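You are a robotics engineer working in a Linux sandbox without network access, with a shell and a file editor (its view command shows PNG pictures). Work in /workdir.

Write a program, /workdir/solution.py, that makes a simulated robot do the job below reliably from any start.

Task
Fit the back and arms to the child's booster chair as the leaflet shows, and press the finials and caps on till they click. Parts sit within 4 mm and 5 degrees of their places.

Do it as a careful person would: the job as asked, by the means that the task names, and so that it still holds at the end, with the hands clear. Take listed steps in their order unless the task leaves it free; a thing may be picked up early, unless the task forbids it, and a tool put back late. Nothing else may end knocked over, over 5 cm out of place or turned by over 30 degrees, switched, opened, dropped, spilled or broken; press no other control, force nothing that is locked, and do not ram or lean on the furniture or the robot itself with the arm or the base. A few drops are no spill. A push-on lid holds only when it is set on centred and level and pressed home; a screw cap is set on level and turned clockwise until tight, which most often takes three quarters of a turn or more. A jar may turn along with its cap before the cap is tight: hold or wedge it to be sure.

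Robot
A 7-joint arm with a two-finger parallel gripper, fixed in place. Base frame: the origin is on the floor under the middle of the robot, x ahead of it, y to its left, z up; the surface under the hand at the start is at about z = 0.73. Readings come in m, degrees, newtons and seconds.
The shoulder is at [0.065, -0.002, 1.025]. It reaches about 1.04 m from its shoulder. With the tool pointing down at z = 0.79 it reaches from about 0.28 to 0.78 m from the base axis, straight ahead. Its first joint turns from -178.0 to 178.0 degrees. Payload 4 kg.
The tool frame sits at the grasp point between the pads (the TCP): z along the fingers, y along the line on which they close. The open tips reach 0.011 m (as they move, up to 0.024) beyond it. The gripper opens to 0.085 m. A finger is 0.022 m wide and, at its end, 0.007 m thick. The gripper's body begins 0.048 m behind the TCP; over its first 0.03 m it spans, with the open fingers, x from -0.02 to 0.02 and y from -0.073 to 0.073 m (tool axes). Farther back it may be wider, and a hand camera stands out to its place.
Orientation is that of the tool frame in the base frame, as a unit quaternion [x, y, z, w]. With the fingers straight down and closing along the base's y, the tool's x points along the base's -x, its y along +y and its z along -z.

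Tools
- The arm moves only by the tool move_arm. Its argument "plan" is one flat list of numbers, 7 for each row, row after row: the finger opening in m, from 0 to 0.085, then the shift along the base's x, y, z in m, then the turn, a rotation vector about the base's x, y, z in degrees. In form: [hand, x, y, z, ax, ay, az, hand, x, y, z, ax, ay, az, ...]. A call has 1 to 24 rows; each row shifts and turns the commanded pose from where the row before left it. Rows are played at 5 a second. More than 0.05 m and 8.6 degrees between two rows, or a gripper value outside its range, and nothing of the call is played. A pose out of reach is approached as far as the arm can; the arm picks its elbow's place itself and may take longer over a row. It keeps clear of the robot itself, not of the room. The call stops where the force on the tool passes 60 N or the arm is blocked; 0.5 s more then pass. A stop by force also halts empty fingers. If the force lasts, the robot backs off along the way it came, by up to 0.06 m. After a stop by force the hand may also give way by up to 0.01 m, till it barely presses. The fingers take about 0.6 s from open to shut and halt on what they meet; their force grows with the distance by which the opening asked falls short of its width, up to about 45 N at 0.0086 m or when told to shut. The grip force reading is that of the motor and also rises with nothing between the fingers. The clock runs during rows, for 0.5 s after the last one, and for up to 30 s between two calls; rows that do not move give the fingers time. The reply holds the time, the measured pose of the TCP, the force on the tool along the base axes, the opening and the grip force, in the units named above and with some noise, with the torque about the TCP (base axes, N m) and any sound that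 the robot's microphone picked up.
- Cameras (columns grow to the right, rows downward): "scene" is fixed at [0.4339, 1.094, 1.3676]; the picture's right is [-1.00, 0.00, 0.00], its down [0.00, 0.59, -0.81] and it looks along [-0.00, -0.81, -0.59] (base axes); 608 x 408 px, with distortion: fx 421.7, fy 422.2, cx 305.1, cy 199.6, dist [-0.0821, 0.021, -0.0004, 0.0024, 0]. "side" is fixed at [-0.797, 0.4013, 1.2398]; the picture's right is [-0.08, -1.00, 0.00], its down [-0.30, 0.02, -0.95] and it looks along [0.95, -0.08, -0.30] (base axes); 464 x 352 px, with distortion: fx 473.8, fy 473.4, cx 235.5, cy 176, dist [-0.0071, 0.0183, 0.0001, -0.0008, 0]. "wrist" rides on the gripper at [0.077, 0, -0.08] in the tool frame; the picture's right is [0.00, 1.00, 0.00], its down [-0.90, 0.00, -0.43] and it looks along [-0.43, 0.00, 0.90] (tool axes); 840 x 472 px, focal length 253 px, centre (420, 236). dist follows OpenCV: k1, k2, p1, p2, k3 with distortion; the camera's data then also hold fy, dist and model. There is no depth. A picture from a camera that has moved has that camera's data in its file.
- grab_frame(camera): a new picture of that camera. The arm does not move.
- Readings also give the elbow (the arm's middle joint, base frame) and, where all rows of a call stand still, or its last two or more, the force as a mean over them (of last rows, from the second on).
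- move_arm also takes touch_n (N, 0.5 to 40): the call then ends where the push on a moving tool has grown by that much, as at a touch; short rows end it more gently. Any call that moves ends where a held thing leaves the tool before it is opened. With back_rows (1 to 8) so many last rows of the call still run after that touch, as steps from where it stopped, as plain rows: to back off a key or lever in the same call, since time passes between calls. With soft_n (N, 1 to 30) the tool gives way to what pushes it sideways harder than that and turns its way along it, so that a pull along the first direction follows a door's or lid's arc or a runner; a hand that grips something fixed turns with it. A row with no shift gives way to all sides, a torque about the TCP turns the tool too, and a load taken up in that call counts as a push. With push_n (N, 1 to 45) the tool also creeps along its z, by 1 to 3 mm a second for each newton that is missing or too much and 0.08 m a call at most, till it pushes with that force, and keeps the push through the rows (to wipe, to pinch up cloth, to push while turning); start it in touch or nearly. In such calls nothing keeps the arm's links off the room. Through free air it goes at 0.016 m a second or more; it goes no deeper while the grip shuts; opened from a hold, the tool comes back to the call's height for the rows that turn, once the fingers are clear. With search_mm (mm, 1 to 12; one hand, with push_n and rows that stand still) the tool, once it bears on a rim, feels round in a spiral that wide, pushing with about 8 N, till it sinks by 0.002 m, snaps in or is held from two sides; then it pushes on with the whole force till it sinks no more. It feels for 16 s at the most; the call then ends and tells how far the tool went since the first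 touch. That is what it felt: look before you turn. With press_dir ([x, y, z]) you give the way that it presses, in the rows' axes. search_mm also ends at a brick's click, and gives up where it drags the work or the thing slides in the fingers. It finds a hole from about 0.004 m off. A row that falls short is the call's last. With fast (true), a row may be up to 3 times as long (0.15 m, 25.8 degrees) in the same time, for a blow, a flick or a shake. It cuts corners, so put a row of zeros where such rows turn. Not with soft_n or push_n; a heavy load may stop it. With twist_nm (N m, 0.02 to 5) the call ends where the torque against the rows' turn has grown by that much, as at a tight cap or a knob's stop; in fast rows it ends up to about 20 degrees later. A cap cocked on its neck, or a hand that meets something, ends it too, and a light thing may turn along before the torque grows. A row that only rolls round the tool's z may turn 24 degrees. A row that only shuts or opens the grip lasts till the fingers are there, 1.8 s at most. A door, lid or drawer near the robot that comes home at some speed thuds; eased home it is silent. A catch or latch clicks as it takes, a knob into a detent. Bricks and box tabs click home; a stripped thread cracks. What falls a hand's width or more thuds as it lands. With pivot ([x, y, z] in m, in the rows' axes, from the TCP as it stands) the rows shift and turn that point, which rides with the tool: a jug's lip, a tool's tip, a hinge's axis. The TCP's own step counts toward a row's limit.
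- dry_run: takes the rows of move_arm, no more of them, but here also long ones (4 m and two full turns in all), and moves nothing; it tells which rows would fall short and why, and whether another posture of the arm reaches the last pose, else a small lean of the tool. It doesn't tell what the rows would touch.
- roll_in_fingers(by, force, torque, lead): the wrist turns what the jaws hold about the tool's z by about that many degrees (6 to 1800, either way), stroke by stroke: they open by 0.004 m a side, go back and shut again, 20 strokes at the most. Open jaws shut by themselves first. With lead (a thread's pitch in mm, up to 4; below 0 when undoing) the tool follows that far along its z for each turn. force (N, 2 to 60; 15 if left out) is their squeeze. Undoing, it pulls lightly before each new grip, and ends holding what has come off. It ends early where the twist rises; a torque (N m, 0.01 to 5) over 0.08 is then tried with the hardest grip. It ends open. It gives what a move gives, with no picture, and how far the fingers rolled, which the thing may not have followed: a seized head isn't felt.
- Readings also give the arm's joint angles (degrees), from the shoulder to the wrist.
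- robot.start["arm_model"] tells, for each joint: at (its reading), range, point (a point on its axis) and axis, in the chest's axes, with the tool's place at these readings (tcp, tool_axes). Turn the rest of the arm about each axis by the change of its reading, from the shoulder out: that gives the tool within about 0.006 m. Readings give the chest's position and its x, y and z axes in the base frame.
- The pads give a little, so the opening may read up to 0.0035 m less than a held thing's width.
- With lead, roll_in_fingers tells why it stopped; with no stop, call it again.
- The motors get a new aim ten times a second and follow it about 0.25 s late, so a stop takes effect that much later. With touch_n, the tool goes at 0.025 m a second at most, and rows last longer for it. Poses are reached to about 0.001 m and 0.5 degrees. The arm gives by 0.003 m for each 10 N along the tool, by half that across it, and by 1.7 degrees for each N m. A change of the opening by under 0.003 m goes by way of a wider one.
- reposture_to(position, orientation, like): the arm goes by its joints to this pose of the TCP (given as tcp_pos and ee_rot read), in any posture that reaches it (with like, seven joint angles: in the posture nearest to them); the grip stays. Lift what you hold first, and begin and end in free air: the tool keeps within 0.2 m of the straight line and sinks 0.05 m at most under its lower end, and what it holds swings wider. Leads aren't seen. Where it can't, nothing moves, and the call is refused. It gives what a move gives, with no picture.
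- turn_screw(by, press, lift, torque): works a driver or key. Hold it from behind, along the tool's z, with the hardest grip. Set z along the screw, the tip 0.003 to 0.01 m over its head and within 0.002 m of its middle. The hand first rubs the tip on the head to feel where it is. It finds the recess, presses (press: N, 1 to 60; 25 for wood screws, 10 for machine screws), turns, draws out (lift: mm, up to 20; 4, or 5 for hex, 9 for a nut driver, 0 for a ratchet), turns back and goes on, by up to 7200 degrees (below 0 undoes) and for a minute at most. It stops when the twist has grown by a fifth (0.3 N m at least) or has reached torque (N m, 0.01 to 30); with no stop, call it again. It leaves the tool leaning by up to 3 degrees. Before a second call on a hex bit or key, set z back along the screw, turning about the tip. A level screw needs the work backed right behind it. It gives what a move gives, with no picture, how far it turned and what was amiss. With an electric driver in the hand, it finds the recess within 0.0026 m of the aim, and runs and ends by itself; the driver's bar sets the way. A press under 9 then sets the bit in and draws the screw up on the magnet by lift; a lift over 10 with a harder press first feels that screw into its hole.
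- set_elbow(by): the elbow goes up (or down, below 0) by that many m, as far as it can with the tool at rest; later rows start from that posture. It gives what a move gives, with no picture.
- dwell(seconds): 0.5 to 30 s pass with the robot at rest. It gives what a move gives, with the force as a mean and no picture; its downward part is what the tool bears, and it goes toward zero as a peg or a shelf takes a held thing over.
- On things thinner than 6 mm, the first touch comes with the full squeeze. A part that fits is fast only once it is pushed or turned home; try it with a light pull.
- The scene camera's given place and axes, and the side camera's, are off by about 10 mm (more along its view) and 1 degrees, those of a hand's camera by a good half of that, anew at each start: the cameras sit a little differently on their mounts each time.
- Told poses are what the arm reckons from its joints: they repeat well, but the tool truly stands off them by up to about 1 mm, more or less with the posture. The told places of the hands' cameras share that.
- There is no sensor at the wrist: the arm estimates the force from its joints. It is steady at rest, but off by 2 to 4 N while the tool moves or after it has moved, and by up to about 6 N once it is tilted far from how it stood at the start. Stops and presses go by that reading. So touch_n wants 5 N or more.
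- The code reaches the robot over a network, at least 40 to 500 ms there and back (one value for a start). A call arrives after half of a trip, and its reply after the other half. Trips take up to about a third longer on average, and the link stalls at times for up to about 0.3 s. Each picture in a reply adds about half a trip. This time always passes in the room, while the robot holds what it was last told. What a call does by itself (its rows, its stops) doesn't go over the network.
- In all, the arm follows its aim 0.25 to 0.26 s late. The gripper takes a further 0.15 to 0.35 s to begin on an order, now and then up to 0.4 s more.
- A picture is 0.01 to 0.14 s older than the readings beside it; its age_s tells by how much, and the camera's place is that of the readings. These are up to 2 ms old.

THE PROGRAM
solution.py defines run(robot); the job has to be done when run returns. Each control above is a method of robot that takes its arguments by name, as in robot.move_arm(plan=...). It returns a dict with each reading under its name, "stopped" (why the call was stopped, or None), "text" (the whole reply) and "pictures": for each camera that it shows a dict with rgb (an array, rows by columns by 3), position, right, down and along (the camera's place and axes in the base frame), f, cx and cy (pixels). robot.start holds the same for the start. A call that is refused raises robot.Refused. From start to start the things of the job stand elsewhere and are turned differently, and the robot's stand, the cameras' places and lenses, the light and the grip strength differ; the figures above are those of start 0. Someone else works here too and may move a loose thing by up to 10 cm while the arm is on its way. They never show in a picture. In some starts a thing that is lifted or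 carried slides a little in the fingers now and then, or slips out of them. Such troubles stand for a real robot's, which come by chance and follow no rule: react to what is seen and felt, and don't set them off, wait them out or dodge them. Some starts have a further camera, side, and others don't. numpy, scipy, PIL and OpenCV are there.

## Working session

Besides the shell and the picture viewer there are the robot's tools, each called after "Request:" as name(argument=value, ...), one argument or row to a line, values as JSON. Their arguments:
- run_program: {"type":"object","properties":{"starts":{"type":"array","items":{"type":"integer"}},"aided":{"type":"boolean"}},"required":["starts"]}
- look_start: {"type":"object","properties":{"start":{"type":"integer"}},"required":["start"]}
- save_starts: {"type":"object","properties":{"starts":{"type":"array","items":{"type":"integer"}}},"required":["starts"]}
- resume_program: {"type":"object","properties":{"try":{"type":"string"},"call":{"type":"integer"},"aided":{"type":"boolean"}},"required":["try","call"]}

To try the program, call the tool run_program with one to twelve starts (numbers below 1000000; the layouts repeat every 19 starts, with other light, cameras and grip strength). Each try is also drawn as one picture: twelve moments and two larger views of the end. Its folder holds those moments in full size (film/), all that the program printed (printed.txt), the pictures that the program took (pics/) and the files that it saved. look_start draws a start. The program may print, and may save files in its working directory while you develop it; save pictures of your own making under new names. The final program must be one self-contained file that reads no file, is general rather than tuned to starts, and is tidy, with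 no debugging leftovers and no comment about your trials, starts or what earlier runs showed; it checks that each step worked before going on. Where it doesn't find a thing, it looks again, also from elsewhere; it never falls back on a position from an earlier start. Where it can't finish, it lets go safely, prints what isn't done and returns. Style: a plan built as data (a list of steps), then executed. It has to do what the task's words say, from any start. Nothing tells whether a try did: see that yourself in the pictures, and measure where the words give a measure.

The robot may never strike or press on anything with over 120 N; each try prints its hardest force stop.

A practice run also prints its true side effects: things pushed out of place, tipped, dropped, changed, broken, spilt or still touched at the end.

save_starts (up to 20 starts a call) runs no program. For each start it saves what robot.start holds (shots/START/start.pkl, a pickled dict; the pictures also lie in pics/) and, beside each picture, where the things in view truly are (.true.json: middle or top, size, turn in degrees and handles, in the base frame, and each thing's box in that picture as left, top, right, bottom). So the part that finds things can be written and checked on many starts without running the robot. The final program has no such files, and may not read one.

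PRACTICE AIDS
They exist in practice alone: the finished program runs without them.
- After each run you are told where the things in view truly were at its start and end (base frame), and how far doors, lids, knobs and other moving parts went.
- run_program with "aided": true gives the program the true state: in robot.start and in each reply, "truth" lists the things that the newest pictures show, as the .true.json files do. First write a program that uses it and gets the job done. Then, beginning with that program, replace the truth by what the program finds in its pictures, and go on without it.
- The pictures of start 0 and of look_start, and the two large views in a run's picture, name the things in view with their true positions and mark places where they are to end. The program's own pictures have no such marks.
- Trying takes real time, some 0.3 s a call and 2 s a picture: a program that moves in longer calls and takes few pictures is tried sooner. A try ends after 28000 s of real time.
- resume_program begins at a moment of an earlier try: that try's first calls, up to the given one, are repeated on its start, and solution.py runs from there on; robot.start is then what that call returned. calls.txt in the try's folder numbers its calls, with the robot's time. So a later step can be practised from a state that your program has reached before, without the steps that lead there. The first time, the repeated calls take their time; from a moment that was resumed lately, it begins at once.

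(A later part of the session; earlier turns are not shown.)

View /workdir/start0/pics/000_scene.png

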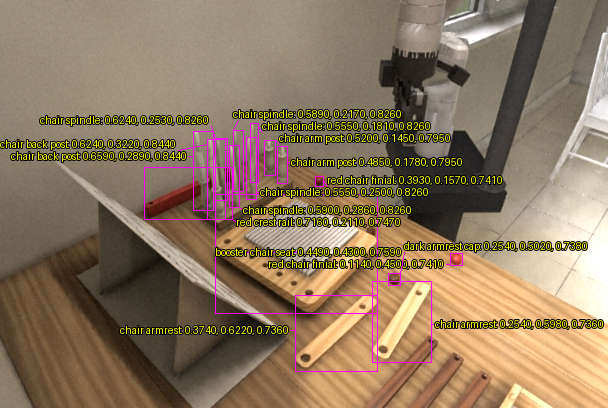

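```bash
cd /workdir; sed -n 30,330p runs/021_start54/dev.txt | cut -c1-190 | grep -v "^.*PIC" | head -210
```

```text
[ 16  40.5]   move 7  [0.4188 0.8216] [43  1  0  0] F [1.6, 1.6, 2.7] T [-0.27, 0.63, 0.02] gap 37.7
[ 17  40.5]     fit finial  sup 1.00 n 36 [-0.3 -0.1  0.   0.   0.   0. ] lean 0.0
[ 18  44.2]   move 14 {'touch_n': 8.0} [0.4177 0.7566] [43  2  0  0] F [-0.5, -0.6, 1.6] T [-0.01, -0.08, 0.38] gap 37.1
[ 19  45.4]   move 1  [0.4177 0.7566] [43  2  0  0] F [-0.8, -0.6, 1.6] T [-0.02, -0.11, 0.38] gap 22.9
[ 20  46.6]   move 3  [0.418  0.7964] [43  1  0  0] F [-0.1, -1.3, 3.5] T [0.11, -0.06, -0.03] gap 22.9
[ 20  46.6] == set_down (state 4) cost 0.8 finial
[ 21  49.1]   move 8  [0.5051 0.7865] [60 30  0  0] F [-2.6, -2.1, 3.1] T [0.15, -0.31, -0.03] gap 22.9
[ 22  51.5]   move 9 {'touch_n': 8.0} [0.5055 0.756 ] [60 30  0  0] F [0.4, -2.0, 7.8] T [0.04, 0.35, 0.17] gap 22.9
[ 22  51.5] == let_go (state 5)
[ 23  53.1]   move 1  [0.5053 0.7559] [60 30  0  0] F [0.7, -0.8, 2.2] T [0.04, 0.35, 0.15] gap 41.5
[ 24  54.2]   move 2  [0.5048 0.7871] [60 30  0  0] F [-1.6, -0.4, 1.7] T [-0.08, 0.01, -0.17] gap 41.5
[ 24  54.2] == pull (state 6) cost 0.0 seat
[ 25  58.0]   move 10  [0.6601 0.8151] [40  3  0  0] F [2.3, 1.9, 1.9] T [-0.45, 0.33, 0.05] gap 70.5
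[ 26  58.0]     fit seat  sup 0.62 n 356 [ 0.3 -0.6  0.   0.   0.   0.1] lean 0.0
[ 27  59.8]   move 5 {'touch_n': 8.0} [0.6595 0.7928] [40  4  0  0] F [-0.1, 1.3, 1.9] T [-0.31, 0.03, 0.21] gap 70.5
[ 28  62.3]   move 9 {'touch_n': 35.0} [0.6325 0.7925] [40  3  1  0] F [8.4, 7.5, 4.7] T [0.1, 0.5, 0.11] gap 70.8
[ 29  63.8]   move 4 {'touch_n': 30.0} [0.6341 0.7986] [40  4  0  0] F [-0.8, -0.8, 2.4] T [0.31, -0.03, -0.01] gap 70.5
[ 30  65.0]   move 3  [0.6343 0.8438] [40  4  0  0] F [-0.8, -0.8, 1.3] T [0.1, 0.04, 0.0] gap 70.5
[ 30  65.0] == search (state 7)
[ 31  67.5]   move 9  [0.4097 1.0794] [19  0 15  0] F [-1.0, -1.1, 3.9] T [0.09, 0.24, 0.07] gap 0.0
[ 33  69.1]   move 4  [0.5512 1.0796] [22  0 30  0] F [1.0, 1.0, 0.8] T [-0.19, 0.16, 0.13] gap 0.0
[ 35  72.3]   move 8  [0.5504 1.0805] [59  0 30  0] F [-1.6, 1.0, 1.0] T [-0.31, -0.01, 0.07] gap 0.0
[ 37  74.7]   move 4  [0.4107 1.0794] [61  0 15  0] F [-2.5, -2.5, 1.6] T [0.15, -0.18, -0.2] gap 0.0
[ 39  78.7]   move 12  [0.5997 1.0504] [ 39 -70   0   0] F [-0.8, 0.7, 3.1] T [-0.23, -0.05, 0.01] gap 0.0
[ 40  78.7]     fit_rack 0.79664065262197
[ 40  78.7] == lay_out (state 8)
[ 40  78.7] == rearrange (state 9) armrest  
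[ 40  78.7] == pull (state 10) cost 10.8 armrest
[ 41  84.1]   move 9  [0.8214 0.8162] [ 42 -10  24   0] F [-0.8, 0.9, 0.7] T [-0.43, -0.17, 0.05] gap 70.5
[ 42  84.1]     fit armrest  sup 0.97 n 64 [0.8 0.3 0.  0.  0.  0.1] lean 0.0
[ 43  87.7]   move 14 {'touch_n': 8.0} [0.8216 0.7506] [ 42 -10  24   0] F [1.2, -0.8, 2.0] T [-0.04, 0.24, 0.18] gap 70.5
[ 44  91.2]   move 14 {'touch_n': 35.0} [0.7616 0.7494] [ 43 -11  24   0] F [3.1, 0.6, 5.9] T [0.02, 0.38, 0.27] gap 70.5
[ 45  93.3]   move 4 {'touch_n': 30.0} [0.7669 0.756 ] [ 43 -11  24   0] F [-1.2, -1.2, 0.2] T [0.11, -0.14, 0.14] gap 70.5
[ 46  94.5]   move 3  [0.7669 0.8017] [ 43 -11  24   0] F [-2.2, 1.4, 1.1] T [-0.13, -0.19, 0.07] gap 70.5
[ 46  94.5] == search (state 11)
[ 47  97.6]   move 12  [0.4096 1.0793] [19  0 15  0] F [-0.3, -0.5, 3.0] T [-0.01, 0.17, -0.1] gap 0.0
[ 49  99.2]   move 4  [0.5497 1.0798] [22  0 30  0] F [0.7, -0.1, 1.2] T [0.1, 0.23, 0.04] gap 0.0
[ 51 102.4]   move 8  [0.5504 1.0795] [59  0 30  0] F [-0.9, 0.6, 2.2] T [-0.32, 0.0, 0.01] gap 0.0
[ 53 104.9]   move 4  [0.4099 1.0795] [61  0 15  0] F [0.4, -0.7, 4.2] T [0.0, 0.3, 0.25] gap 0.0
[ 55 108.2]   move 12  [0.6004 1.0496] [ 39 -70   0   0] F [-1.1, 0.2, 1.4] T [-0.04, -0.13, 0.01] gap 0.0
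[ 56 108.2]     fit_rack 0.8031712689976245
[ 56 108.2] == fit (state 12) back post 
[ 56 108.2] == take (state 13) cost 0.6 back post
[ 57 112.7]   move 7  [0.692 0.988] [25 -8 10  0] F [-1.8, 1.3, 2.9] T [-0.36, -0.1, 0.05] gap 29.9
[ 58 112.7]     fit_rack 0.408882694579791
[ 58 112.7]     fit back post  sup 0.72 n 88 [ 0.1  0.   0.  -0.1 -0.3 -0. ] lean 0.4
[ 59 117.0]   move 16 {'touch_n': 8.0} [0.69  0.913] [25 -8 10  0] F [-0.8, 0.6, 3.4] T [-0.27, -0.01, 0.21] gap 29.9
[ 60 118.2]   move 1  [0.6898 0.9132] [25 -8 10  0] F [-1.5, -0.1, 4.1] T [-0.17, -0.12, 0.12] gap 14.8
[ 61 119.4]   move 3  [0.6904 0.9539] [25 -8 10  0] F [-1.4, -0.1, 1.5] T [-0.04, -0.19, -0.05] gap 14.8
[ 62 122.4]   move 10  [0.6455 0.9748] [49 -6 10  0] F [-0.7, -1.6, 2.0] T [0.03, -0.13, -0.02] gap 14.8
[ 62 122.4] == lower (state 14) 
[ 63 122.4]     fit chair  sup 0.91 n 358 [-0.5 -0.6  0.1  0.1  0.1  0.2] lean 0.1
[ 63 122.4]     held back post sup 0.60 ends 0.37 n 80 pads [0.4 0.2 0.1] origin [ 1.2 -0.3  0.2] [0.2 0.3 0. ] lean 0.3 z 0.8161
[ 63 122.4]        true-held [-0.2 -1.  -0.5] tilt 1
[ 64 124.9]   move 7 {'touch_n': 8.0} [0.6445 0.9578] [49 -6 10  0] F [-1.5, 1.8, 1.1] T [-0.39, -0.05, -0.03] gap 14.8
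[ 65 124.9]     fit chair  sup 0.89 n 376 [ 0.5 -0.1 -0.1  0.1  0.  -0.1] lean 0.1
[ 65 124.9]     held back post sup 0.72 ends 0.35 n 85 pads [-0.2  0.6 -0.1] origin [ 0.3  1.5 -0. ] [-0.3  0.2 -0. ] lean 0.5 z 0.7991
[ 65 124.9]        true-held [-0.4 -0.2 -1.5] tilt 1
[ 66 127.8]   move 9 {'touch_n': 8.0} [0.6446 0.9332] [49 -7 10  0] F [-0.1, 1.5, 5.5] T [-0.35, -0.12, 0.01] gap 14.8
[ 66 127.8] == press (state 15) back post 0
[ 67 129.2]   move 4 {'touch_n': 10.0} [0.6454 0.9331] [49 -7 10  0] F [-1.8, -0.6, 14.3] T [-0.39, -0.25, -0.04] gap 14.8
[ 67 129.2] == let_go (state 16) seat
[ 68 130.8]   move 1  [0.6453 0.933 ] [49 -7 10  0] F [-1.0, 0.8, 4.3] T [-0.19, -0.06, -0.07] gap 32.5
[ 69 132.3]   move 4  [0.6444 1.0023] [49 -7 10  0] F [-1.7, -0.3, 0.3] T [0.02, 0.06, -0.02] gap 32.5
[ 69 132.3] == verify (state 17) back post 
[ 70 132.3]     fit chair  sup 0.87 n 452 [-0.5  0.2  0.3  0.1  0.  -0.1] lean 0.1
[ 70 132.3]     fit back post  sup 0.74 n 89 [-0.4  1.2 -1.4  0.4  0.2  0. ] lean 0.5
[ 70 132.3] == fit (state 18) back post 
[ 70 132.3] == take (state 19) cost 0.7 back post
[ 71 135.7]   move 10  [0.7107 0.9864] [21 -4 10  0] F [-2.1, 0.3, 3.4] T [0.0, -0.2, 0.08] gap 30.4
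[ 72 135.7]     fit_rack 0.40187617877271176
[ 72 135.7]     fit back post  sup 0.56 n 86 [ 0.   0.  -0.  -0.1 -0.3  0. ] lean 0.3
[ 73 140.0]   move 16 {'touch_n': 8.0} [0.7099 0.9121] [21 -4 10  0] F [0.8, 0.1, 2.5] T [0.06, 0.24, 0.31] gap 30.4
[ 74 141.2]   move 1  [0.7099 0.9123] [21 -4 10  0] F [1.1, -0.5, 2.9] T [0.13, 0.26, 0.32] gap 14.8
[ 75 142.4]   move 3  [0.7096 0.9523] [21 -4 10  0] F [-1.1, 1.7, 2.1] T [-0.02, 0.05, 0.11] gap 14.8
[ 76 144.4]   move 5  [0.6575 0.9743] [30 -3 10  0] F [0.5, -0.1, 1.4] T [0.08, 0.18, -0.04] gap 14.8
[ 76 144.4] == lower (state 20) 
[ 77 144.4]     fit chair  sup 0.87 n 441 [ 1.2 -0.3  0.6 -0.   0.  -0. ] lean 0.0
[ 77 144.4]     held back post sup 0.34 ends 0.40 n 65 pads [1.1 0.7 0.2] origin [-7.4 -0.3 -1.6] [ 0.4 -3.4  0. ] lean 3.5 z 0.8159
[ 77 144.4]        true-held [ 2.   0.4 -0.4] tilt 0
[ 78 147.0]   move 8 {'touch_n': 8.0} [0.656  0.9565] [30 -2 13  0] F [-0.1, -0.4, 4.1] T [0.18, 0.17, 0.26] gap 14.8
[ 79 147.0]     fit chair  sup 0.82 n 414 [-0.   0.1  0.5  0.   0.   0. ] lean 0.0
[ 79 147.0]     held back post sup 0.67 ends 0.53 n 74 pads [ 1.1 -1.   0.2] origin [8.1 1.8 1.7] [-1.1  2.8 -0.2] lean 3.0 z 0.7983
[ 79 147.0]        true-held [-1.6  0.6 -1.7] tilt 3
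[ 80 150.1]   move 10 {'touch_n': 8.0} [0.6555 0.9327] [30 -2 11 -1] F [-1.8, -1.4, 5.5] T [0.08, -0.07, 0.18] gap 14.8
[ 80 150.1] == press (state 21) back post 0
[ 81 151.5]   move 4 {'touch_n': 10.0} [0.6566 0.9323] [30 -2 11 -1] F [-2.1, -2.4, 12.9] T [0.07, -0.05, 0.19] gap 14.8
[ 81 151.5] == let_go (state 22) seat
[ 82 153.2]   move 1  [0.6562 0.9323] [30 -2 11 -1] F [-2.0, -0.9, 3.2] T [0.02, -0.17, 0.16] gap 32.5
[ 83 154.6]   move 4  [0.6548 1.0007] [30 -2 11 -1] F [0.8, -1.6, 2.3] T [0.26, 0.24, 0.2] gap 32.5
[ 83 154.6] == verify (state 23) back post 
[ 84 154.6]     fit chair  sup 0.82 n 527 [-0.4 -0.2 -0.9  0.1  0.1 -0.2] lean 0.2
[ 84 154.6]     fit back post  sup 0.53 n 88 [-0.1  1.7 -0.9  0.7 -0.6 -0. ] lean 0.9
[ 84 154.6] == fit (state 24) arm post 
[ 84 154.6] == take (state 25) cost 0.2 arm post
[ 85 157.8]   move 8  [0.5136 0.8896] [17  0  0  0] F [-2.3, 1.1, 1.0] T [-0.16, -0.03, -0.04] gap 25.5
[ 86 157.8]     fit_rack 0.7040887783422278
[ 86 157.8]     fit arm post  sup 0.70 n 69 [ 0.   0.   0.  -0.1  0.3  0. ] lean 0.3
[ 87 160.3]   move 7 {'touch_n': 8.0} [0.5136 0.856 ] [17  0  0  0] F [0.4, 1.2, 3.2] T [-0.04, 0.04, 0.1] gap 25.5
[ 88 161.5]   move 1  [0.5136 0.856 ] [17  0  0  0] F [0.4, 1.7, 3.5] T [-0.08, 0.04, 0.08] gap 9.9
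[ 89 162.7]   move 3  [0.5133 0.897 ] [17  1  0  0] F [-0.1, -0.2, 0.3] T [-0.03, 0.1, -0.17] gap 9.9
[ 90 165.7]   move 10  [0.4992 0.9173] [51  6  0  0] F [0.2, -0.3, 1.2] T [0.09, 0.17, 0.04] gap 9.9
[ 90 165.7] == lower (state 26) 
[ 91 165.7]     fit chair  sup 0.85 n 544 [-0.2  0.3 -0.2  0.   0.1  0.3] lean 0.1
[ 91 165.7]     held arm post sup 0.76 ends 0.60 n 62 pads [ 1.4 -0.2  0.2] origin [0.6 0.  0.2] [-0.1 -0.5  0. ] lean 0.6 z 0.8140
[ 91 165.7]        true-held [-1.1 -0.2 -3.2] tilt 0
[ 92 168.2]   move 7 {'touch_n': 8.0} [0.4979 0.9007] [51  7  1  0] F [-0.3, -1.1, 2.4] T [0.11, 0.18, 0.03] gap 9.9
[ 93 168.2]     fit chair  sup 0.86 n 489 [ 0.3  0.1 -0.2  0.1  0.  -0. ] lean 0.1
[ 93 168.2]     held arm post sup 0.78 ends 0.58 n 64 pads [ 0.2 -0.1  0. ] origin [0.2 0.3 0. ] [-0.3 -0.  -0. ] lean 0.2 z 0.7974
[ 93 168.2]        true-held [-1.3 -0.4 -2.8] tilt 1
[ 94 171.0]   move 9 {'touch_n': 8.0} [0.4979 0.8761] [51  7  0  0] F [-1.1, -0.1, 7.7] T [-0.31, -0.01, 0.08] gap 9.9
[ 94 171.0] == press (state 27) arm post 0
[ 95 172.7]   move 4 {'touch_n': 10.0} [0.4987 0.8761] [51  7  1  0] F [-1.8, -0.3, 3.4] T [-0.13, -0.27, 0.06] gap 9.9 stopped in row 4: TOUCH; the commanded pose now lies on the row's line
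[ 95 172.7] == let_go (state 28) seat
[ 96 174.0]   move 1  [0.4978 0.8763] [51  7  1  0] F [-1.5, 0.6, 3.2] T [-0.26, -0.06, 0.02] gap 27.5
[ 97 175.0]   move 2  [0.4971 0.906 ] [51  7  1  0] F [-1.3, 0.1, 1.8] T [-0.05, -0.16, 0.13] gap 27.5
[ 97 175.0] == verify (state 29) arm post 
[ 98 175.0]     fit chair  sup 0.91 n 496 [-0.2  0.2 -0.2  0.1  0.   0. ] lean 0.1
[ 98 175.0]     fit arm post  sup 0.92 n 76 [-0.7  1.7  1.4  0.6  0.2 -0. ] lean 0.7
[ 98 175.0] == fit (state 30) arm post 
[ 98 175.0] == take (state 31) cost 0.2 arm post
[ 99 178.8]   move 11  [0.5386 0.8909] [12  5  0 -1] F [-0.3, 2.1, 2.0] T [-0.31, 0.05, 0.09] gap 24.4
[100 178.8]     fit_rack 0.6855826100151309
[100 178.8]     fit arm post  sup 0.59 n 70 [ 0.  -0.  -0.1  0.3  0.3 -0. ] lean 0.4
[101 181.2]   move 7 {'touch_n': 8.0} [0.5388 0.8579] [12  5  0 -1] F [-2.1, 0.9, 2.4] T [-0.27, -0.18, 0.24] gap 24.4
[102 182.6]   move 1  [0.5391 0.8577] [12  4  0 -1] F [-2.3, 1.2, 2.4] T [-0.31, -0.23, 0.23] gap 9.9
[103 183.8]   move 3  [0.5392 0.8974] [12  5  0 -1] F [-1.3, -0.9, 0.2] T [-0.02, -0.07, 0.12] gap 9.9
[104 186.1]   move 6  [0.5136 0.9189] [26  1  0  0] F [0.1, -0.4, 1.9] T [0.1, 0.04, 0.18] gap 9.9
[104 186.1] == lower (state 32) 
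[105 186.1]     fit chair  sup 0.84 n 635 [-0.5  0.1  0.3  0.1  0.1  0.2] lean 0.2
[105 186.1]     held arm post sup 0.75 ends 0.42 n 64 pads [1.3 0.7 0.1] origin [ 2.7 -0.2  0.1] [ 0.6  0.9 -0. ] lean 1.1 z 0.8157
[105 186.1]        true-held [-0.3 -0.8 -1.5] tilt 0
[106 188.6]   move 7 {'touch_n': 8.0} [0.5126 0.9028] [27  1 -1  0] F [-2.0, -0.7, 4.7] T [0.14, -0.37, 0.21] gap 9.9
[107 188.6]     fit chair  sup 0.85 n 588 [ 0.3 -0.5  0.3  0.1  0.  -0. ] lean 0.1
[107 188.6]     held arm post sup 0.71 ends 0.33 n 69 pads [0.3 0.6 0. ] origin [ 0.9  1.  -0. ] [-0.3  0.4  0. ] lean 0.8 z 0.7996
[107 188.6]        true-held [-0.7 -0.4 -0.6] tilt 0
[108 191.4]   move 9 {'touch_n': 8.0} [0.512  0.8779] [27  1 -1  0] F [-1.4, -1.7, 5.8] T [0.19, -0.02, 0.14] gap 9.9
[108 191.4] == press (state 33) arm post 0
[109 192.9]   move 4 {'touch_n': 10.0} [0.5132 0.8777] [27  1 -1  0] F [-3.1, -2.0, 14.4] T [0.2, -0.2, 0.13] gap 9.9
[109 192.9] == let_go (state 34) seat
[110 194.5]   move 1  [0.513  0.8777] [27  1 -1  0] F [-2.0, -1.3, 1.3] T [0.19, -0.21, 0.07] gap 27.5
[111 195.5]   move 2  [0.5121 0.9062] [27  1 -1  0] F [-0.2, -1.0, 2.6] T [0.08, -0.13, 0.11] gap 27.5
[111 195.5] == verify (state 35) arm post 
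[112 195.5]     fit chair  sup 0.84 n 570 [-0.3  0.3  0.3  0.2  0.   0. ] lean 0.2
[112 195.5]     fit arm post  sup 0.81 n 78 [ 0.4  1.9  1.7  0.4 -0.1  0. ] lean 0.5
[112 195.5] == fit (state 36) armrest 
[112 195.5] == take (state 37) cost 1.9 armrest
[113 200.1]   move 15  [0.8025 0.8208] [ 57 -13  20   0] F [-0.5, -0.5, 3.2] T [0.04, 0.06, 0.13] gap 45.5
[114 200.1]     fit armrest  sup 0.92 n 158 [-0.1  0.2  0.   0.   0.  -0.2] lean 0.0
[115 203.7]   move 14 {'touch_n': 8.0} [0.8019 0.7567] [ 57 -13  20   0] F [-1.7, -2.5, 2.6] T [0.22, -0.07, 0.01] gap 45.5
[116 205.4]   move 1  [0.8019 0.7572] [ 57 -12  20   0] F [-1.5, -2.7, 3.2] T [0.24, -0.05, 0.0] gap 29.9
[117 206.7]   move 3  [0.8023 0.7969] [ 57 -13  20   0] F [-0.5, -0.2, 3.4] T [-0.07, 0.26, 0.1] gap 29.9
[118 210.1]   move 12  [0.5282 1.0162] [51 -8 20  0] F [-0.5, -0.4, 0.6] T [-0.1, 0.16, 0.01] gap 29.9
[118 210.1] == lower (state 38) 
[119 210.1]     fit chair  sup 0.96 n 501 [ 0.3  0.4  0.   0.  -0.  -0.3] lean 0.1
[119 210.1]     held armrest sup 0.81 ends 0.64 n 135 pads [0.1 1.  0.7] origin [0.3 0.9 0.5] [ 0.   0.5 -0.1] lean 0.6 z 0.9890
[119 210.1]        true-held [ 2.2 -0.6 -0.4] tilt 0
[120 212.2]   move 6 {'touch_n': 8.0} [0.5299 1.0048] [51 -8 20  0] F [0.1, 0.1, 5.1] T [-0.4, 0.42, 0.15] gap 29.9
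[121 212.2]     fit chair  sup 0.97 n 494 [ 0.  -0.1 -0.3  0.1 -0.   0.1] lean 0.1
[121 212.2]     held armrest sup 0.82 ends 0.65 n 136 pads [-0.4 -0.2  0.6] origin [-0.5 -0.3  0.7] [ 0.1 -0.2 -0. ] lean 0.1 z 0.9766
[121 212.2]        true-held [ 1.4 -0.6 -0.1] tilt 0
[122 215.8]   move 13 {'touch_n': 8.0} [0.5289 0.9635] [51 -8 20  0] F [-0.2, 1.0, 3.2] T [-0.19, 0.28, 0.08] gap 29.9
[123 215.8]     fit chair  sup 0.97 n 503 [-0.1  0.  -0.3  0.1 -0.1 -0.1] lean 0.2
[123 215.8]     held armrest sup 0.79 ends 0.65 n 130 pads [ 1.7 -0.1  0.1] origin [1.2 0.1 0.6] [-0.3 -1.1  0.1] lean 1.3 z 0.9351
[123 215.8]        true-held [ 0.8 -0.5 -1.9] tilt 1
[124 219.9]   move 16 {'touch_n': 8.0} [0.5268 0.9069] [51 -8 21  0] F [-0.6, -0.1, 3.8] T [-0.17, 0.16, 0.27] gap 29.9
[125 219.9]     fit chair  sup 0.92 n 500 [-0.  -0.3 -0.2  0.1 -0.1  0.1] lean 0.1
[125 219.9]     held armrest sup 0.85 ends 0.85 n 124 pads [ 1.1 -0.2  0.4] origin [ 0.6 -0.1  0.8] [-0.1 -1.  -0.1] lean 0.9 z 0.8788
[125 219.9]        true-held [-0.1 -1.  -2.6] tilt 1
[126 223.2]   move 11 {'touch_n': 8.0} [0.5257 0.8793] [51 -8 22  0] F [-0.9, 0.2, 3.8] T [-0.27, 0.06, 0.16] gap 29.9 stopped in row 11: TOUCH; the commanded pose now lies on the row's line
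[126 223.2] == press (state 39) armrest 0
[127 224.6]   move 4 {'touch_n': 10.0} [0.5264 0.8778] [51 -8 22  0] F [0.7, 1.4, 9.9] T [-0.59, 0.18, 0.13] gap 29.9
[127 224.6] == let_go (state 40) seat
[128 226.3]   move 1  [0.5262 0.8777] [51 -8 22 -1] F [-0.7, 0.9, 3.0] T [-0.26, -0.05, 0.13] gap 47.6
[129 227.3]   move 2  [0.5252 0.9034] [51 -8 22 -1] F [-1.1, -0.3, 0.4] T [0.08, -0.13, 0.05] gap 47.6
[129 227.3] == verify (state 41) armrest 
[130 227.3]     fit chair  sup 0.92 n 566 [0.1 0.  0.2 0.1 0.1 0. ] lean 0.1
[130 227.3]     fit armrest  sup 0.82 n 126 [-2.1  0.7 -0.4  0.2  0.6 -0.4] lean 0.5
[130 227.3] == fit (state 42) armrest 
[130 227.3] == rearrange (state 43) armrest 
[130 227.3] == take (state 44) cost 6.6 armrest
[131 234.0]   move 20  [0.7319 0.8215] [ 41 -99 -20   0] F [1.5, -1.7, 2.9] T [0.16, 0.34, -0.03] gap 44.7
[132 234.0]     fit armrest  sup 0.95 n 151 [-0.2  0.5  0.   0.   0.   0. ] lean 0.0
[133 237.7]   move 14 {'touch_n': 8.0} [0.7327 0.7579] [ 41 -99 -20   0] F [-1.9, -0.1, 4.1] T [-0.23, -0.26, -0.05] gap 44.7
[134 239.1]   move 1  [0.7326 0.7577] [ 41 -99 -20   0] F [-1.8, 0.9, 3.7] T [-0.36, -0.25, 0.04] gap 29.9
[135 240.3]   move 3  [0.7324 0.7972] [ 41 -99 -20   0] F [-0.5, -0.5, 0.7] T [-0.1, 0.02, 0.06] gap 29.9
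[135 240.3] == set_down (state 45) cost 6.6 armrest
[136 246.3]   move 24  [0.5519 0.8217] [ 67   9 -21  -2] F [0.7, 0.4, 1.6] T [0.0, 0.04, 0.02] gap 29.9
[137 248.1]   move 6  [0.5526 0.7875] [ 73  29 -20   0] F [-0.9, -2.1, 2.8] T [0.7, -0.17, 0.17] gap 29.9
[138 250.5]   move 9 {'touch_n': 8.0} [0.553  0.7575] [ 73  29 -20   0] F [-1.3, 0.9, 5.5] T [-0.36, -0.17, -0.03] gap 29.9
[138 250.5] == let_go (state 46)
[139 252.4]   move 1  [0.553  0.7577] [ 73  29 -20   0] F [-1.2, 0.3, 2.6] T [0.26, -0.07, -0.07] gap 47.6
[140 253.4]   move 2  [0.5527 0.7854] [ 73  29 -20   0] F [-1.3, 0.6, 1.1] T [0.0, -0.13, 0.02] gap 47.6
[140 253.4] == take (state 47) cost 1.1 armrest
[141 255.7]   move 4  [0.5012 0.8219] [70 32 10  0] F [0.0, -1.0, 4.4] T [0.06, -0.02, 0.07] gap 44.7
[142 255.7]     fit armrest  sup 0.91 n 157 [-2.8 -0.2  0.   0.   0.   0.1] lean 0.0
[143 260.1]   move 14 {'touch_n': 8.0} [0.4988 0.7574] [70 32 10  0] F [-1.7, -1.2, 3.8] T [0.12, -0.08, -0.23] gap 44.7
[144 261.8]   move 1  [0.4988 0.7572] [70 32 10  0] F [-1.8, -1.8, 3.7] T [0.21, -0.11, -0.21] gap 29.9
[145 263.8]   move 3  [0.4993 0.7972] [70 32 10  0] F [-1.6, -1.0, 2.6] T [0.19, -0.14, 0.05] gap 29.9
[146 265.9]   set_ 0 {'by': 0.15} [0.4989 0.7962] [70 32 10  0] F [-1.4, 0.0, 1.6] T [0.09, -0.17, 0.13] gap 29.9 out of reach, approached as far as the arm can: row 1
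[147 269.6]   move 13  [0.5483 1.0154] [28 15 10  0] F [-0.6, 1.9, 2.9] T [-0.43, -0.05, 0.03] gap 29.9
[147 269.6] == lower (state 48) 
[148 269.6]     fit chair  sup 0.86 n 629 [ 0.1  0.3 -0.5  0.1  0.1  0.1] lean 0.2
[148 269.6]     held armrest sup 0.66 ends 0.50 n 108 pads [0.3 0.  0.1] origin [-0.1  0.5  0.7] [-0.4 -1.2  0.7] lean 1.4 z 0.9886
[148 269.6]        true-held [0.6 0.7 0.5] tilt 0
[149 271.8]   move 6 {'touch_n': 8.0} [0.548  1.0028] [28 16 11  0] F [-1.7, 0.0, 1.8] T [0.07, -0.02, 0.06] gap 29.9
[150 271.8]     fit chair  sup 0.86 n 634 [ 0.3 -0.1 -0.5  0.1  0.1  0. ] lean 0.2
[150 271.8]     held armrest sup 0.82 ends 0.76 n 103 pads [2.9 0.4 0.8] origin [3.1 0.  0.6] [ 0.6  0.4 -0.5] lean 0.7 z 0.9767
[150 271.8]        true-held [-2.6 -0.5  0. ] tilt 1
[151 275.3]   move 13 {'touch_n': 8.0} [0.5451 0.9621] [28 16 11  0] F [-0.6, -2.2, 4.4] T [0.36, -0.03, 0.19] gap 29.9
```

View /workdir/runs/021_start54/film.png

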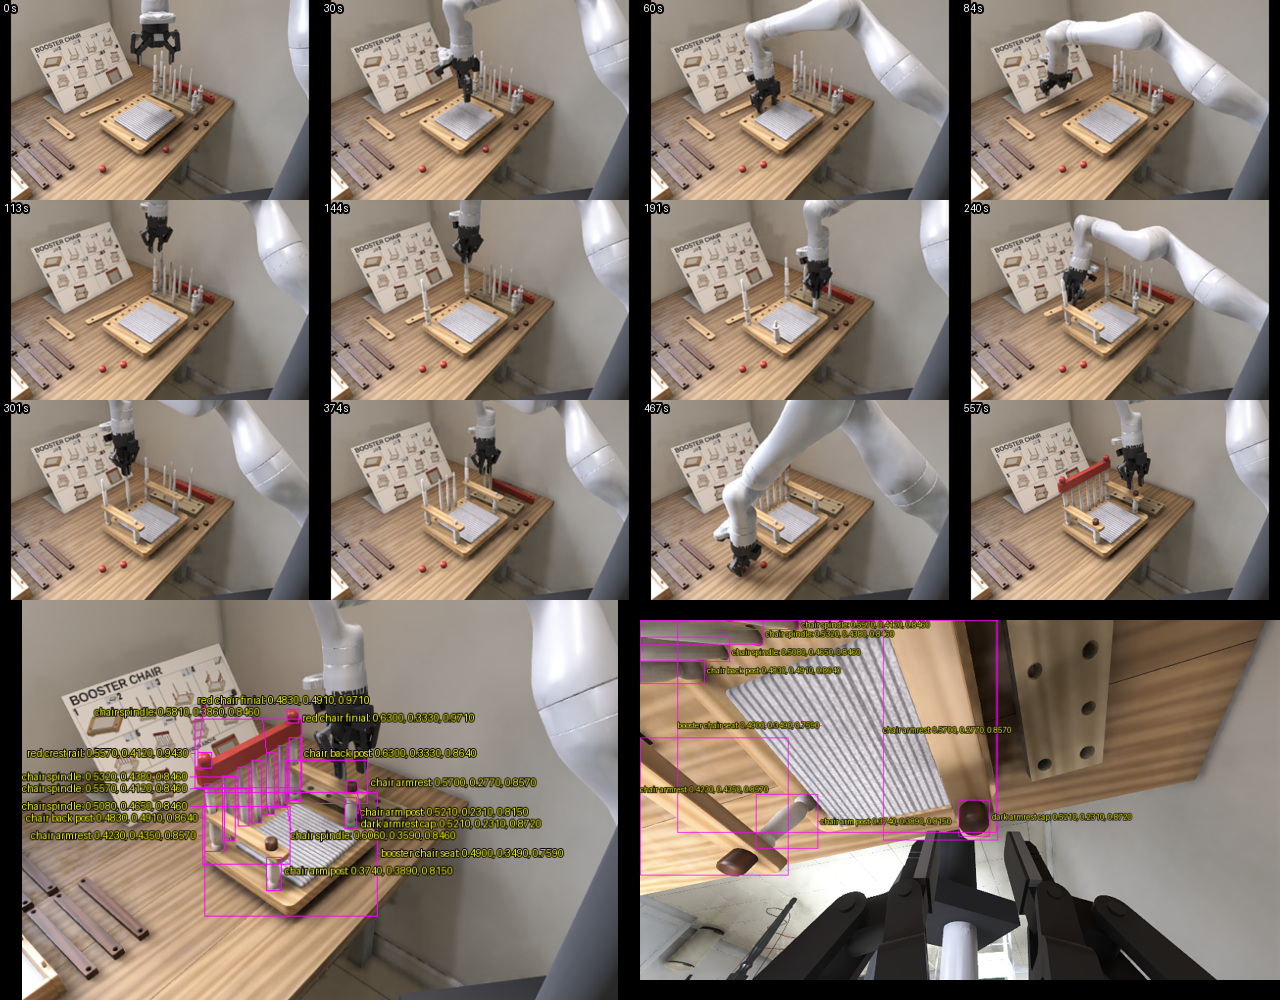

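```bash
cd /workdir; awk '/== fit \(state [0-9]+\) crest/{f=1} f' runs/021_start54/dev.txt | cut -c1-190 | grep -v "^.*PIC" | grep -v "fit chair" | head -75; echo; grep -n "thud\|left the tool\|!!" runs/021_start*/dev.txt | cut -c1-230
```

```text
[256 433.9] == fit (state 82) crest rail 
[256 433.9] == take (state 83) cost 2.7 crest rail
[257 437.9]   move 13  [0.6617 0.8214] [10 31  0  0] F [0.7, -0.5, 1.7] T [-0.01, 0.19, -0.01] gap 34.8
[258 437.9]     fit crest rail  sup 0.89 n 168 [ 0.2 -0.3  0.   0.   0.  -0. ] lean 0.0
[259 441.2]   move 12 {'touch_n': 8.0} [0.6615 0.7651] [10 31  0  0] F [-0.6, -1.5, 3.0] T [0.23, 0.01, 0.02] gap 34.8
[260 442.4]   move 1  [0.6616 0.7654] [10 31  0  0] F [-0.8, -0.9, 4.0] T [0.07, 0.11, -0.04] gap 20.0
[261 443.6]   move 3  [0.6618 0.8045] [10 31  0  0] F [1.7, 0.0, -0.7] T [-0.01, 0.13, -0.07] gap 20.0
[262 448.0]   move 16  [0.6451 1.0248] [40 93  0  0] F [-1.0, -0.7, 2.9] T [0.09, -0.16, -0.01] gap 20.0
[262 448.0] == lower (state 84) 
[263 448.0]     held crest rail sup 0.99 ends 0.89 n 68 pads [-0.1 -0.5  0. ] origin [-0.1 -0.5  0. ] [-0.   0.   0.1] lean 0.1 z 0.9890
[263 448.0]        true-held [ 1.2 -0.3  0.3] tilt 0
[264 450.1]   move 6 {'touch_n': 8.0} [0.6452 1.0114] [40 93  0  0] F [-0.8, -1.4, 2.3] T [0.24, -0.07, 0.1] gap 20.0
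[265 450.1]     held crest rail sup 1.00 ends 0.93 n 74 pads [-0.2  0.2 -0.2] origin [-0.3  0.1 -0.2] [ 0.1 -0.2 -0. ] lean 0.1 z 0.9757
[265 450.1]        true-held [ 1.5 -0.   0.1] tilt 0
[266 453.3]   move 11 {'touch_n': 8.0} [0.6453 0.9766] [40 93  0  0] F [0.1, -0.7, 2.2] T [0.23, 0.07, 0.2] gap 20.0
[267 453.3]     held crest rail sup 1.00 ends 0.93 n 78 pads [-0.3  0.1 -0.1] origin [-0.2  0.1 -0.1] [ 0.1  0.2 -0. ] lean 0.2 z 0.9411
[267 453.3]        true-held [ 1.7 -0.1  0.4] tilt 0
[268 455.6]   move 7 {'touch_n': 8.0} [0.6456 0.9614] [40 93  0  0] F [-0.3, 0.1, 5.8] T [0.14, 0.05, 0.19] gap 20.0
[268 455.6] == press (state 85) crest rail 0
[269 457.0]   move 4 {'touch_n': 10.0} [0.6458 0.9614] [40 93  0  0] F [-1.0, 0.1, 12.6] T [0.0, 0.04, 0.15] gap 20.0
[269 457.0] == let_go (state 86) seat
[270 458.6]   move 1  [0.6456 0.9614] [40 93  0  0] F [-1.1, 1.1, 2.1] T [0.05, -0.1, 0.11] gap 38.3
[271 459.7]   move 2  [0.6454 0.9902] [40 93  0  0] F [0.9, -0.4, 1.4] T [0.16, 0.2, 0.25] gap 38.3
[271 459.7] == verify (state 87) crest rail 
[272 459.7]     fit crest rail  sup 0.98 n 141 [ 0.3 -0.3 -1.5  0.1  0.1  0. ] lean 0.3
[272 459.7] == fit (state 88) finial 
[272 459.7] == take (state 89) cost 0.3 finial
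[273 463.8]   move 13  [0.5592 0.8209] [65 -5 10  0] F [-1.4, -0.8, 0.4] T [0.18, -0.01, 0.05] gap 36.8
[274 463.8]     fit finial  sup 1.00 n 31 [-0.2 -0.7  0.   0.   0.   0. ] lean 0.0
[275 467.4]   move 14 {'touch_n': 8.0} [0.5581 0.7559] [65 -5 10  0] F [0.1, 0.7, 2.8] T [-0.09, 0.17, 0.25] gap 36.8
[276 468.6]   move 1  [0.5582 0.7562] [65 -5 10  0] F [-0.3, -0.1, 2.5] T [0.04, 0.12, 0.17] gap 22.3
[277 469.9]   move 3  [0.5579 0.7956] [65 -5 10  0] F [-2.0, 0.4, 2.7] T [-0.03, -0.09, -0.04] gap 22.3
[278 472.6]   move 9  [0.646  1.0148] [49 -6 10  0] F [-0.9, -0.7, 2.0] T [-0.01, -0.05, 0.03] gap 22.3
[278 472.6] == lower (state 90) 
[279 472.6]     held finial sup 1.00 ends 0.88 n 23 pads [-0.4  0.4 -0.2] origin [-0.2  0.4 -0.2] [0.  0.9 0. ] lean 0.7 z 0.9882
[279 472.6]        true-held [ 0.5 -0.7 -0.2] tilt 0
[280 474.8]   move 6 {'touch_n': 8.0} [0.6449 1.0025] [49 -6  9  0] F [-0.8, -0.7, 0.8] T [-0.02, -0.02, 0.12] gap 22.3
[281 474.8]     held finial sup 0.92 ends 0.81 n 24 pads [-0.8  0.7 -0.1] origin [0.8 0.7 0. ] [0.1 7.4 0. ] lean 7.4 z 0.9760
[281 474.8]        true-held [ 1.6 -0.6 -0.3] tilt 1
[282 477.8]   move 10 {'touch_n': 8.0} [0.6486 0.9872] [49 -6  2  0] F [0.0, 2.8, 6.6] T [-0.3, 0.09, 0.29] gap 22.3
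[282 477.8] == press (state 91) finial 0
[283 479.2]   move 4 {'touch_n': 10.0} [0.649  0.9866] [49 -6  3  0] F [0.6, 2.2, 13.9] T [-0.1, 0.18, 0.19] gap 22.3
[284 480.6]   move 4 {'touch_n': 18.0} [0.65  0.986] [49 -6  3  0] F [-0.6, 0.6, 18.6] T [-0.05, 0.02, 0.16] gap 22.3 heard: snap
[284 480.6] == let_go (state 92) seat
[285 482.3]   move 1  [0.6501 0.9854] [49 -6  3  0] F [-0.5, 0.0, 2.4] T [0.11, 0.13, 0.03] gap 40.0
[286 483.5]   move 3  [0.6477 1.0153] [49 -6  2  0] F [0.7, -0.1, 0.4] T [-0.03, 0.17, 0.15] gap 40.0
[286 483.5] == verify (state 93) finial 
[287 483.5]     fit finial  sup 0.74 n 34 [0.2 1.3 1.9 0.2 0.4 0. ] lean 0.4
[287 483.5] == fit (state 94) finial 
[287 483.5] == take (state 95) cost 0.5 finial
[288 487.2]   move 10  [0.5041 0.8215] [ 60 -45  10   0] F [0.3, 2.4, 1.2] T [-0.43, 0.12, 0.0] gap 37.1
[289 487.2]     fit finial  sup 1.00 n 30 [-0.6  0.4  0.   0.   0.   0. ] lean 0.0
[290 490.8]   move 14 {'touch_n': 8.0} [0.5027 0.7558] [ 60 -45  10   0] F [-1.1, 0.3, 3.0] T [-0.01, -0.11, 0.11] gap 37.1
[291 492.3]   move 1  [0.5028 0.756 ] [ 60 -45  10   0] F [-1.0, -0.2, 2.3] T [0.08, -0.11, 0.05] gap 22.9
[292 493.5]   move 3  [0.5031 0.7967] [ 60 -45  10   0] F [-0.9, 1.6, 3.2] T [-0.12, 0.15, 0.11] gap 22.9
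[293 497.4]   move 15  [0.6574 1.0145] [30 -2 10  0] F [-0.7, 0.0, 2.7] T [-0.07, -0.06, 0.15] gap 22.9
[293 497.4] == lower (state 96) 
[294 497.4]     held finial sup 0.78 ends 0.76 n 28 pads [-1.9  1.2 -0.3] origin [-0.1  1.2 -0.2] [-0.1  7.6 -0. ] lean 7.2 z 0.9880
[294 497.4]        true-held [ 2.2 -1.1 -1.3] tilt 0
[295 500.2]   move 9 {'touch_n': 8.0} [0.6607 1.0023] [30 -2  2  0] F [-0.9, 0.6, 2.6] T [-0.16, 0.08, 0.31] gap 22.9
[296 500.2]     held finial sup 0.88 ends 0.82 n 26 pads [ 0.3  0.2 -0. ] origin [ 0.4  0.3 -0. ] [-0.1  0.5 -0. ] lean 0.5 z 0.9757
[296 500.2]        true-held [ 1.8 -0.6 -0.7] tilt 8
[297 502.7]   move 7 {'touch_n': 8.0} [0.6611 0.9867] [30 -2  2  0] F [-0.7, -2.4, 6.3] T [0.27, -0.04, 0.23] gap 22.9
[297 502.7] == press (state 97) finial 1
[298 504.1]   move 4 {'touch_n': 10.0} [0.6619 0.9858] [30 -2  3  0] F [-1.9, -1.7, 11.9] T [0.17, -0.13, 0.18] gap 22.9 heard: snap
[298 504.1] == let_go (state 98) seat
[299 505.8]   move 1  [0.662  0.9859] [30 -2  3  0] F [-1.0, -2.0, 2.8] T [0.24, 0.01, 0.19] gap 41.2
[300 506.9]   move 2  [0.6607 1.0157] [30 -2  2  0] F [-0.5, 0.8, 3.2] T [0.03, 0.0, 0.15] gap 41.2
[300 506.9] == verify (state 99) finial 
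[301 506.9]     fit finial  sup 0.78 n 36 [ 0.3  1.4  1.9  0.3  0.4 -0. ] lean 0.5
[301 506.9] == fit (state 100) cap 
[301 506.9] == take (state 101) cost 0.0 cap
[302 510.7]   move 10  [0.4394 0.8213] [14  1  0  0] F [-0.1, -0.7, 3.0] T [0.0, -0.02, 0.13] gap 36.5
[303 510.7]     fit cap  sup 0.94 n 35 [-0.2  0.2  0.   0.   0.   0. ] lean 0.0
[304 514.3]   move 14 {'touch_n': 8.0} [0.4399 0.7564] [14  1  0  0] F [-0.4, -0.9, 3.4] T [0.06, 0.24, 0.2] gap 36.5

runs/021_start12/dev.txt:198:[113 189.2] !!  lower the back post does not go into its place
runs/021_start12/dev.txt:199:[113 189.2] !!  fit the back post does not go into its place
runs/021_start12/dev.txt:201:[113 189.2] !!  recover the hand is not free
runs/021_start2/dev.txt:189:[ 94 159.2] !!  fit the part slipped out of the fingers
runs/021_start2/dev.txt:277:[147 241.7] !!  fit no arm post was found
runs/021_start2/dev.txt:318:[177 283.6] !!  fit no arm post was found
runs/021_start2/dev.txt:358:[207 331.8] !!  fit no arm post was found
runs/021_start42/dev.txt:55:[ 32  77.0]   move 9 {'touch_n': 8.0} [0.4555 0.7675] [77  0  0  0] F [-0.3, 0.5, 0.3] T [-0.01, -0.22, -0.01] gap 0.0 stopped in row 7: the held thing left the tool; the commanded pose is now the measu
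runs/021_start42/dev.txt:56:[ 32  77.0] !!  set_down the part slipped out of the fingers
runs/021_start42/dev.txt:57:[ 32  77.0] !!  rearrange the part slipped out of the fingers
runs/021_start42/dev.txt:58:[ 32  77.0] !!  rearrange the part slipped out of the fingers
runs/021_start42/dev.txt:59:[ 32  77.0] !!  lay_out the part slipped out of the fingers
runs/021_start42/dev.txt:249:[137 255.5] !!  take the armrest is not where it was
runs/021_start42/dev.txt:250:[137 255.5] !!  fit the armrest is not where it was
runs/021_start42/dev.txt:275:[155 289.1]   move 13  [0.5277 1.0148] [ 69 -18  10   0] F [-0.1, 0.3, 1.1] T [-0.18, -0.22, 0.0] gap 0.0 heard: thud stopped in row 12: the held thing left the tool; the commanded pose is now the meas
runs/021_start42/dev.txt:276:[155 289.1] !!  fit the part slipped out of the fingers
runs/021_start42/dev.txt:344:[192 346.4] !!  lower the seat is not where it was
runs/021_start42/dev.txt:345:[192 346.4] !!  fit the seat is not where it was
runs/021_start60/dev.txt:448:[228 392.7] !!  lower the spindle does not go into its place
runs/021_start60/dev.txt:449:[228 392.7] !!  fit the spindle does not go into its place
runs/021_start60/dev.txt:451:[228 392.7] !!  recover the hand is not free
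runs/021_start9/dev.txt:455:[216 379.5] !!  take the part slipped out of the fingers
runs/021_start9/dev.txt:456:[216 379.5] !!  fit the part slipped out of the fingers
runs/021_start9/dev.txt:474:[228 397.0] !!  rearrange there is no way to take the finial
runs/021_start9/dev.txt:475:[228 397.0] !!  fit there is no way to take the finial
runs/021_start9/dev.txt:492:[240 412.7] !!  rearrange there is no way to take the finial
runs/021_start9/dev.txt:493:[240 412.7] !!  fit there is no way to take the finial
```

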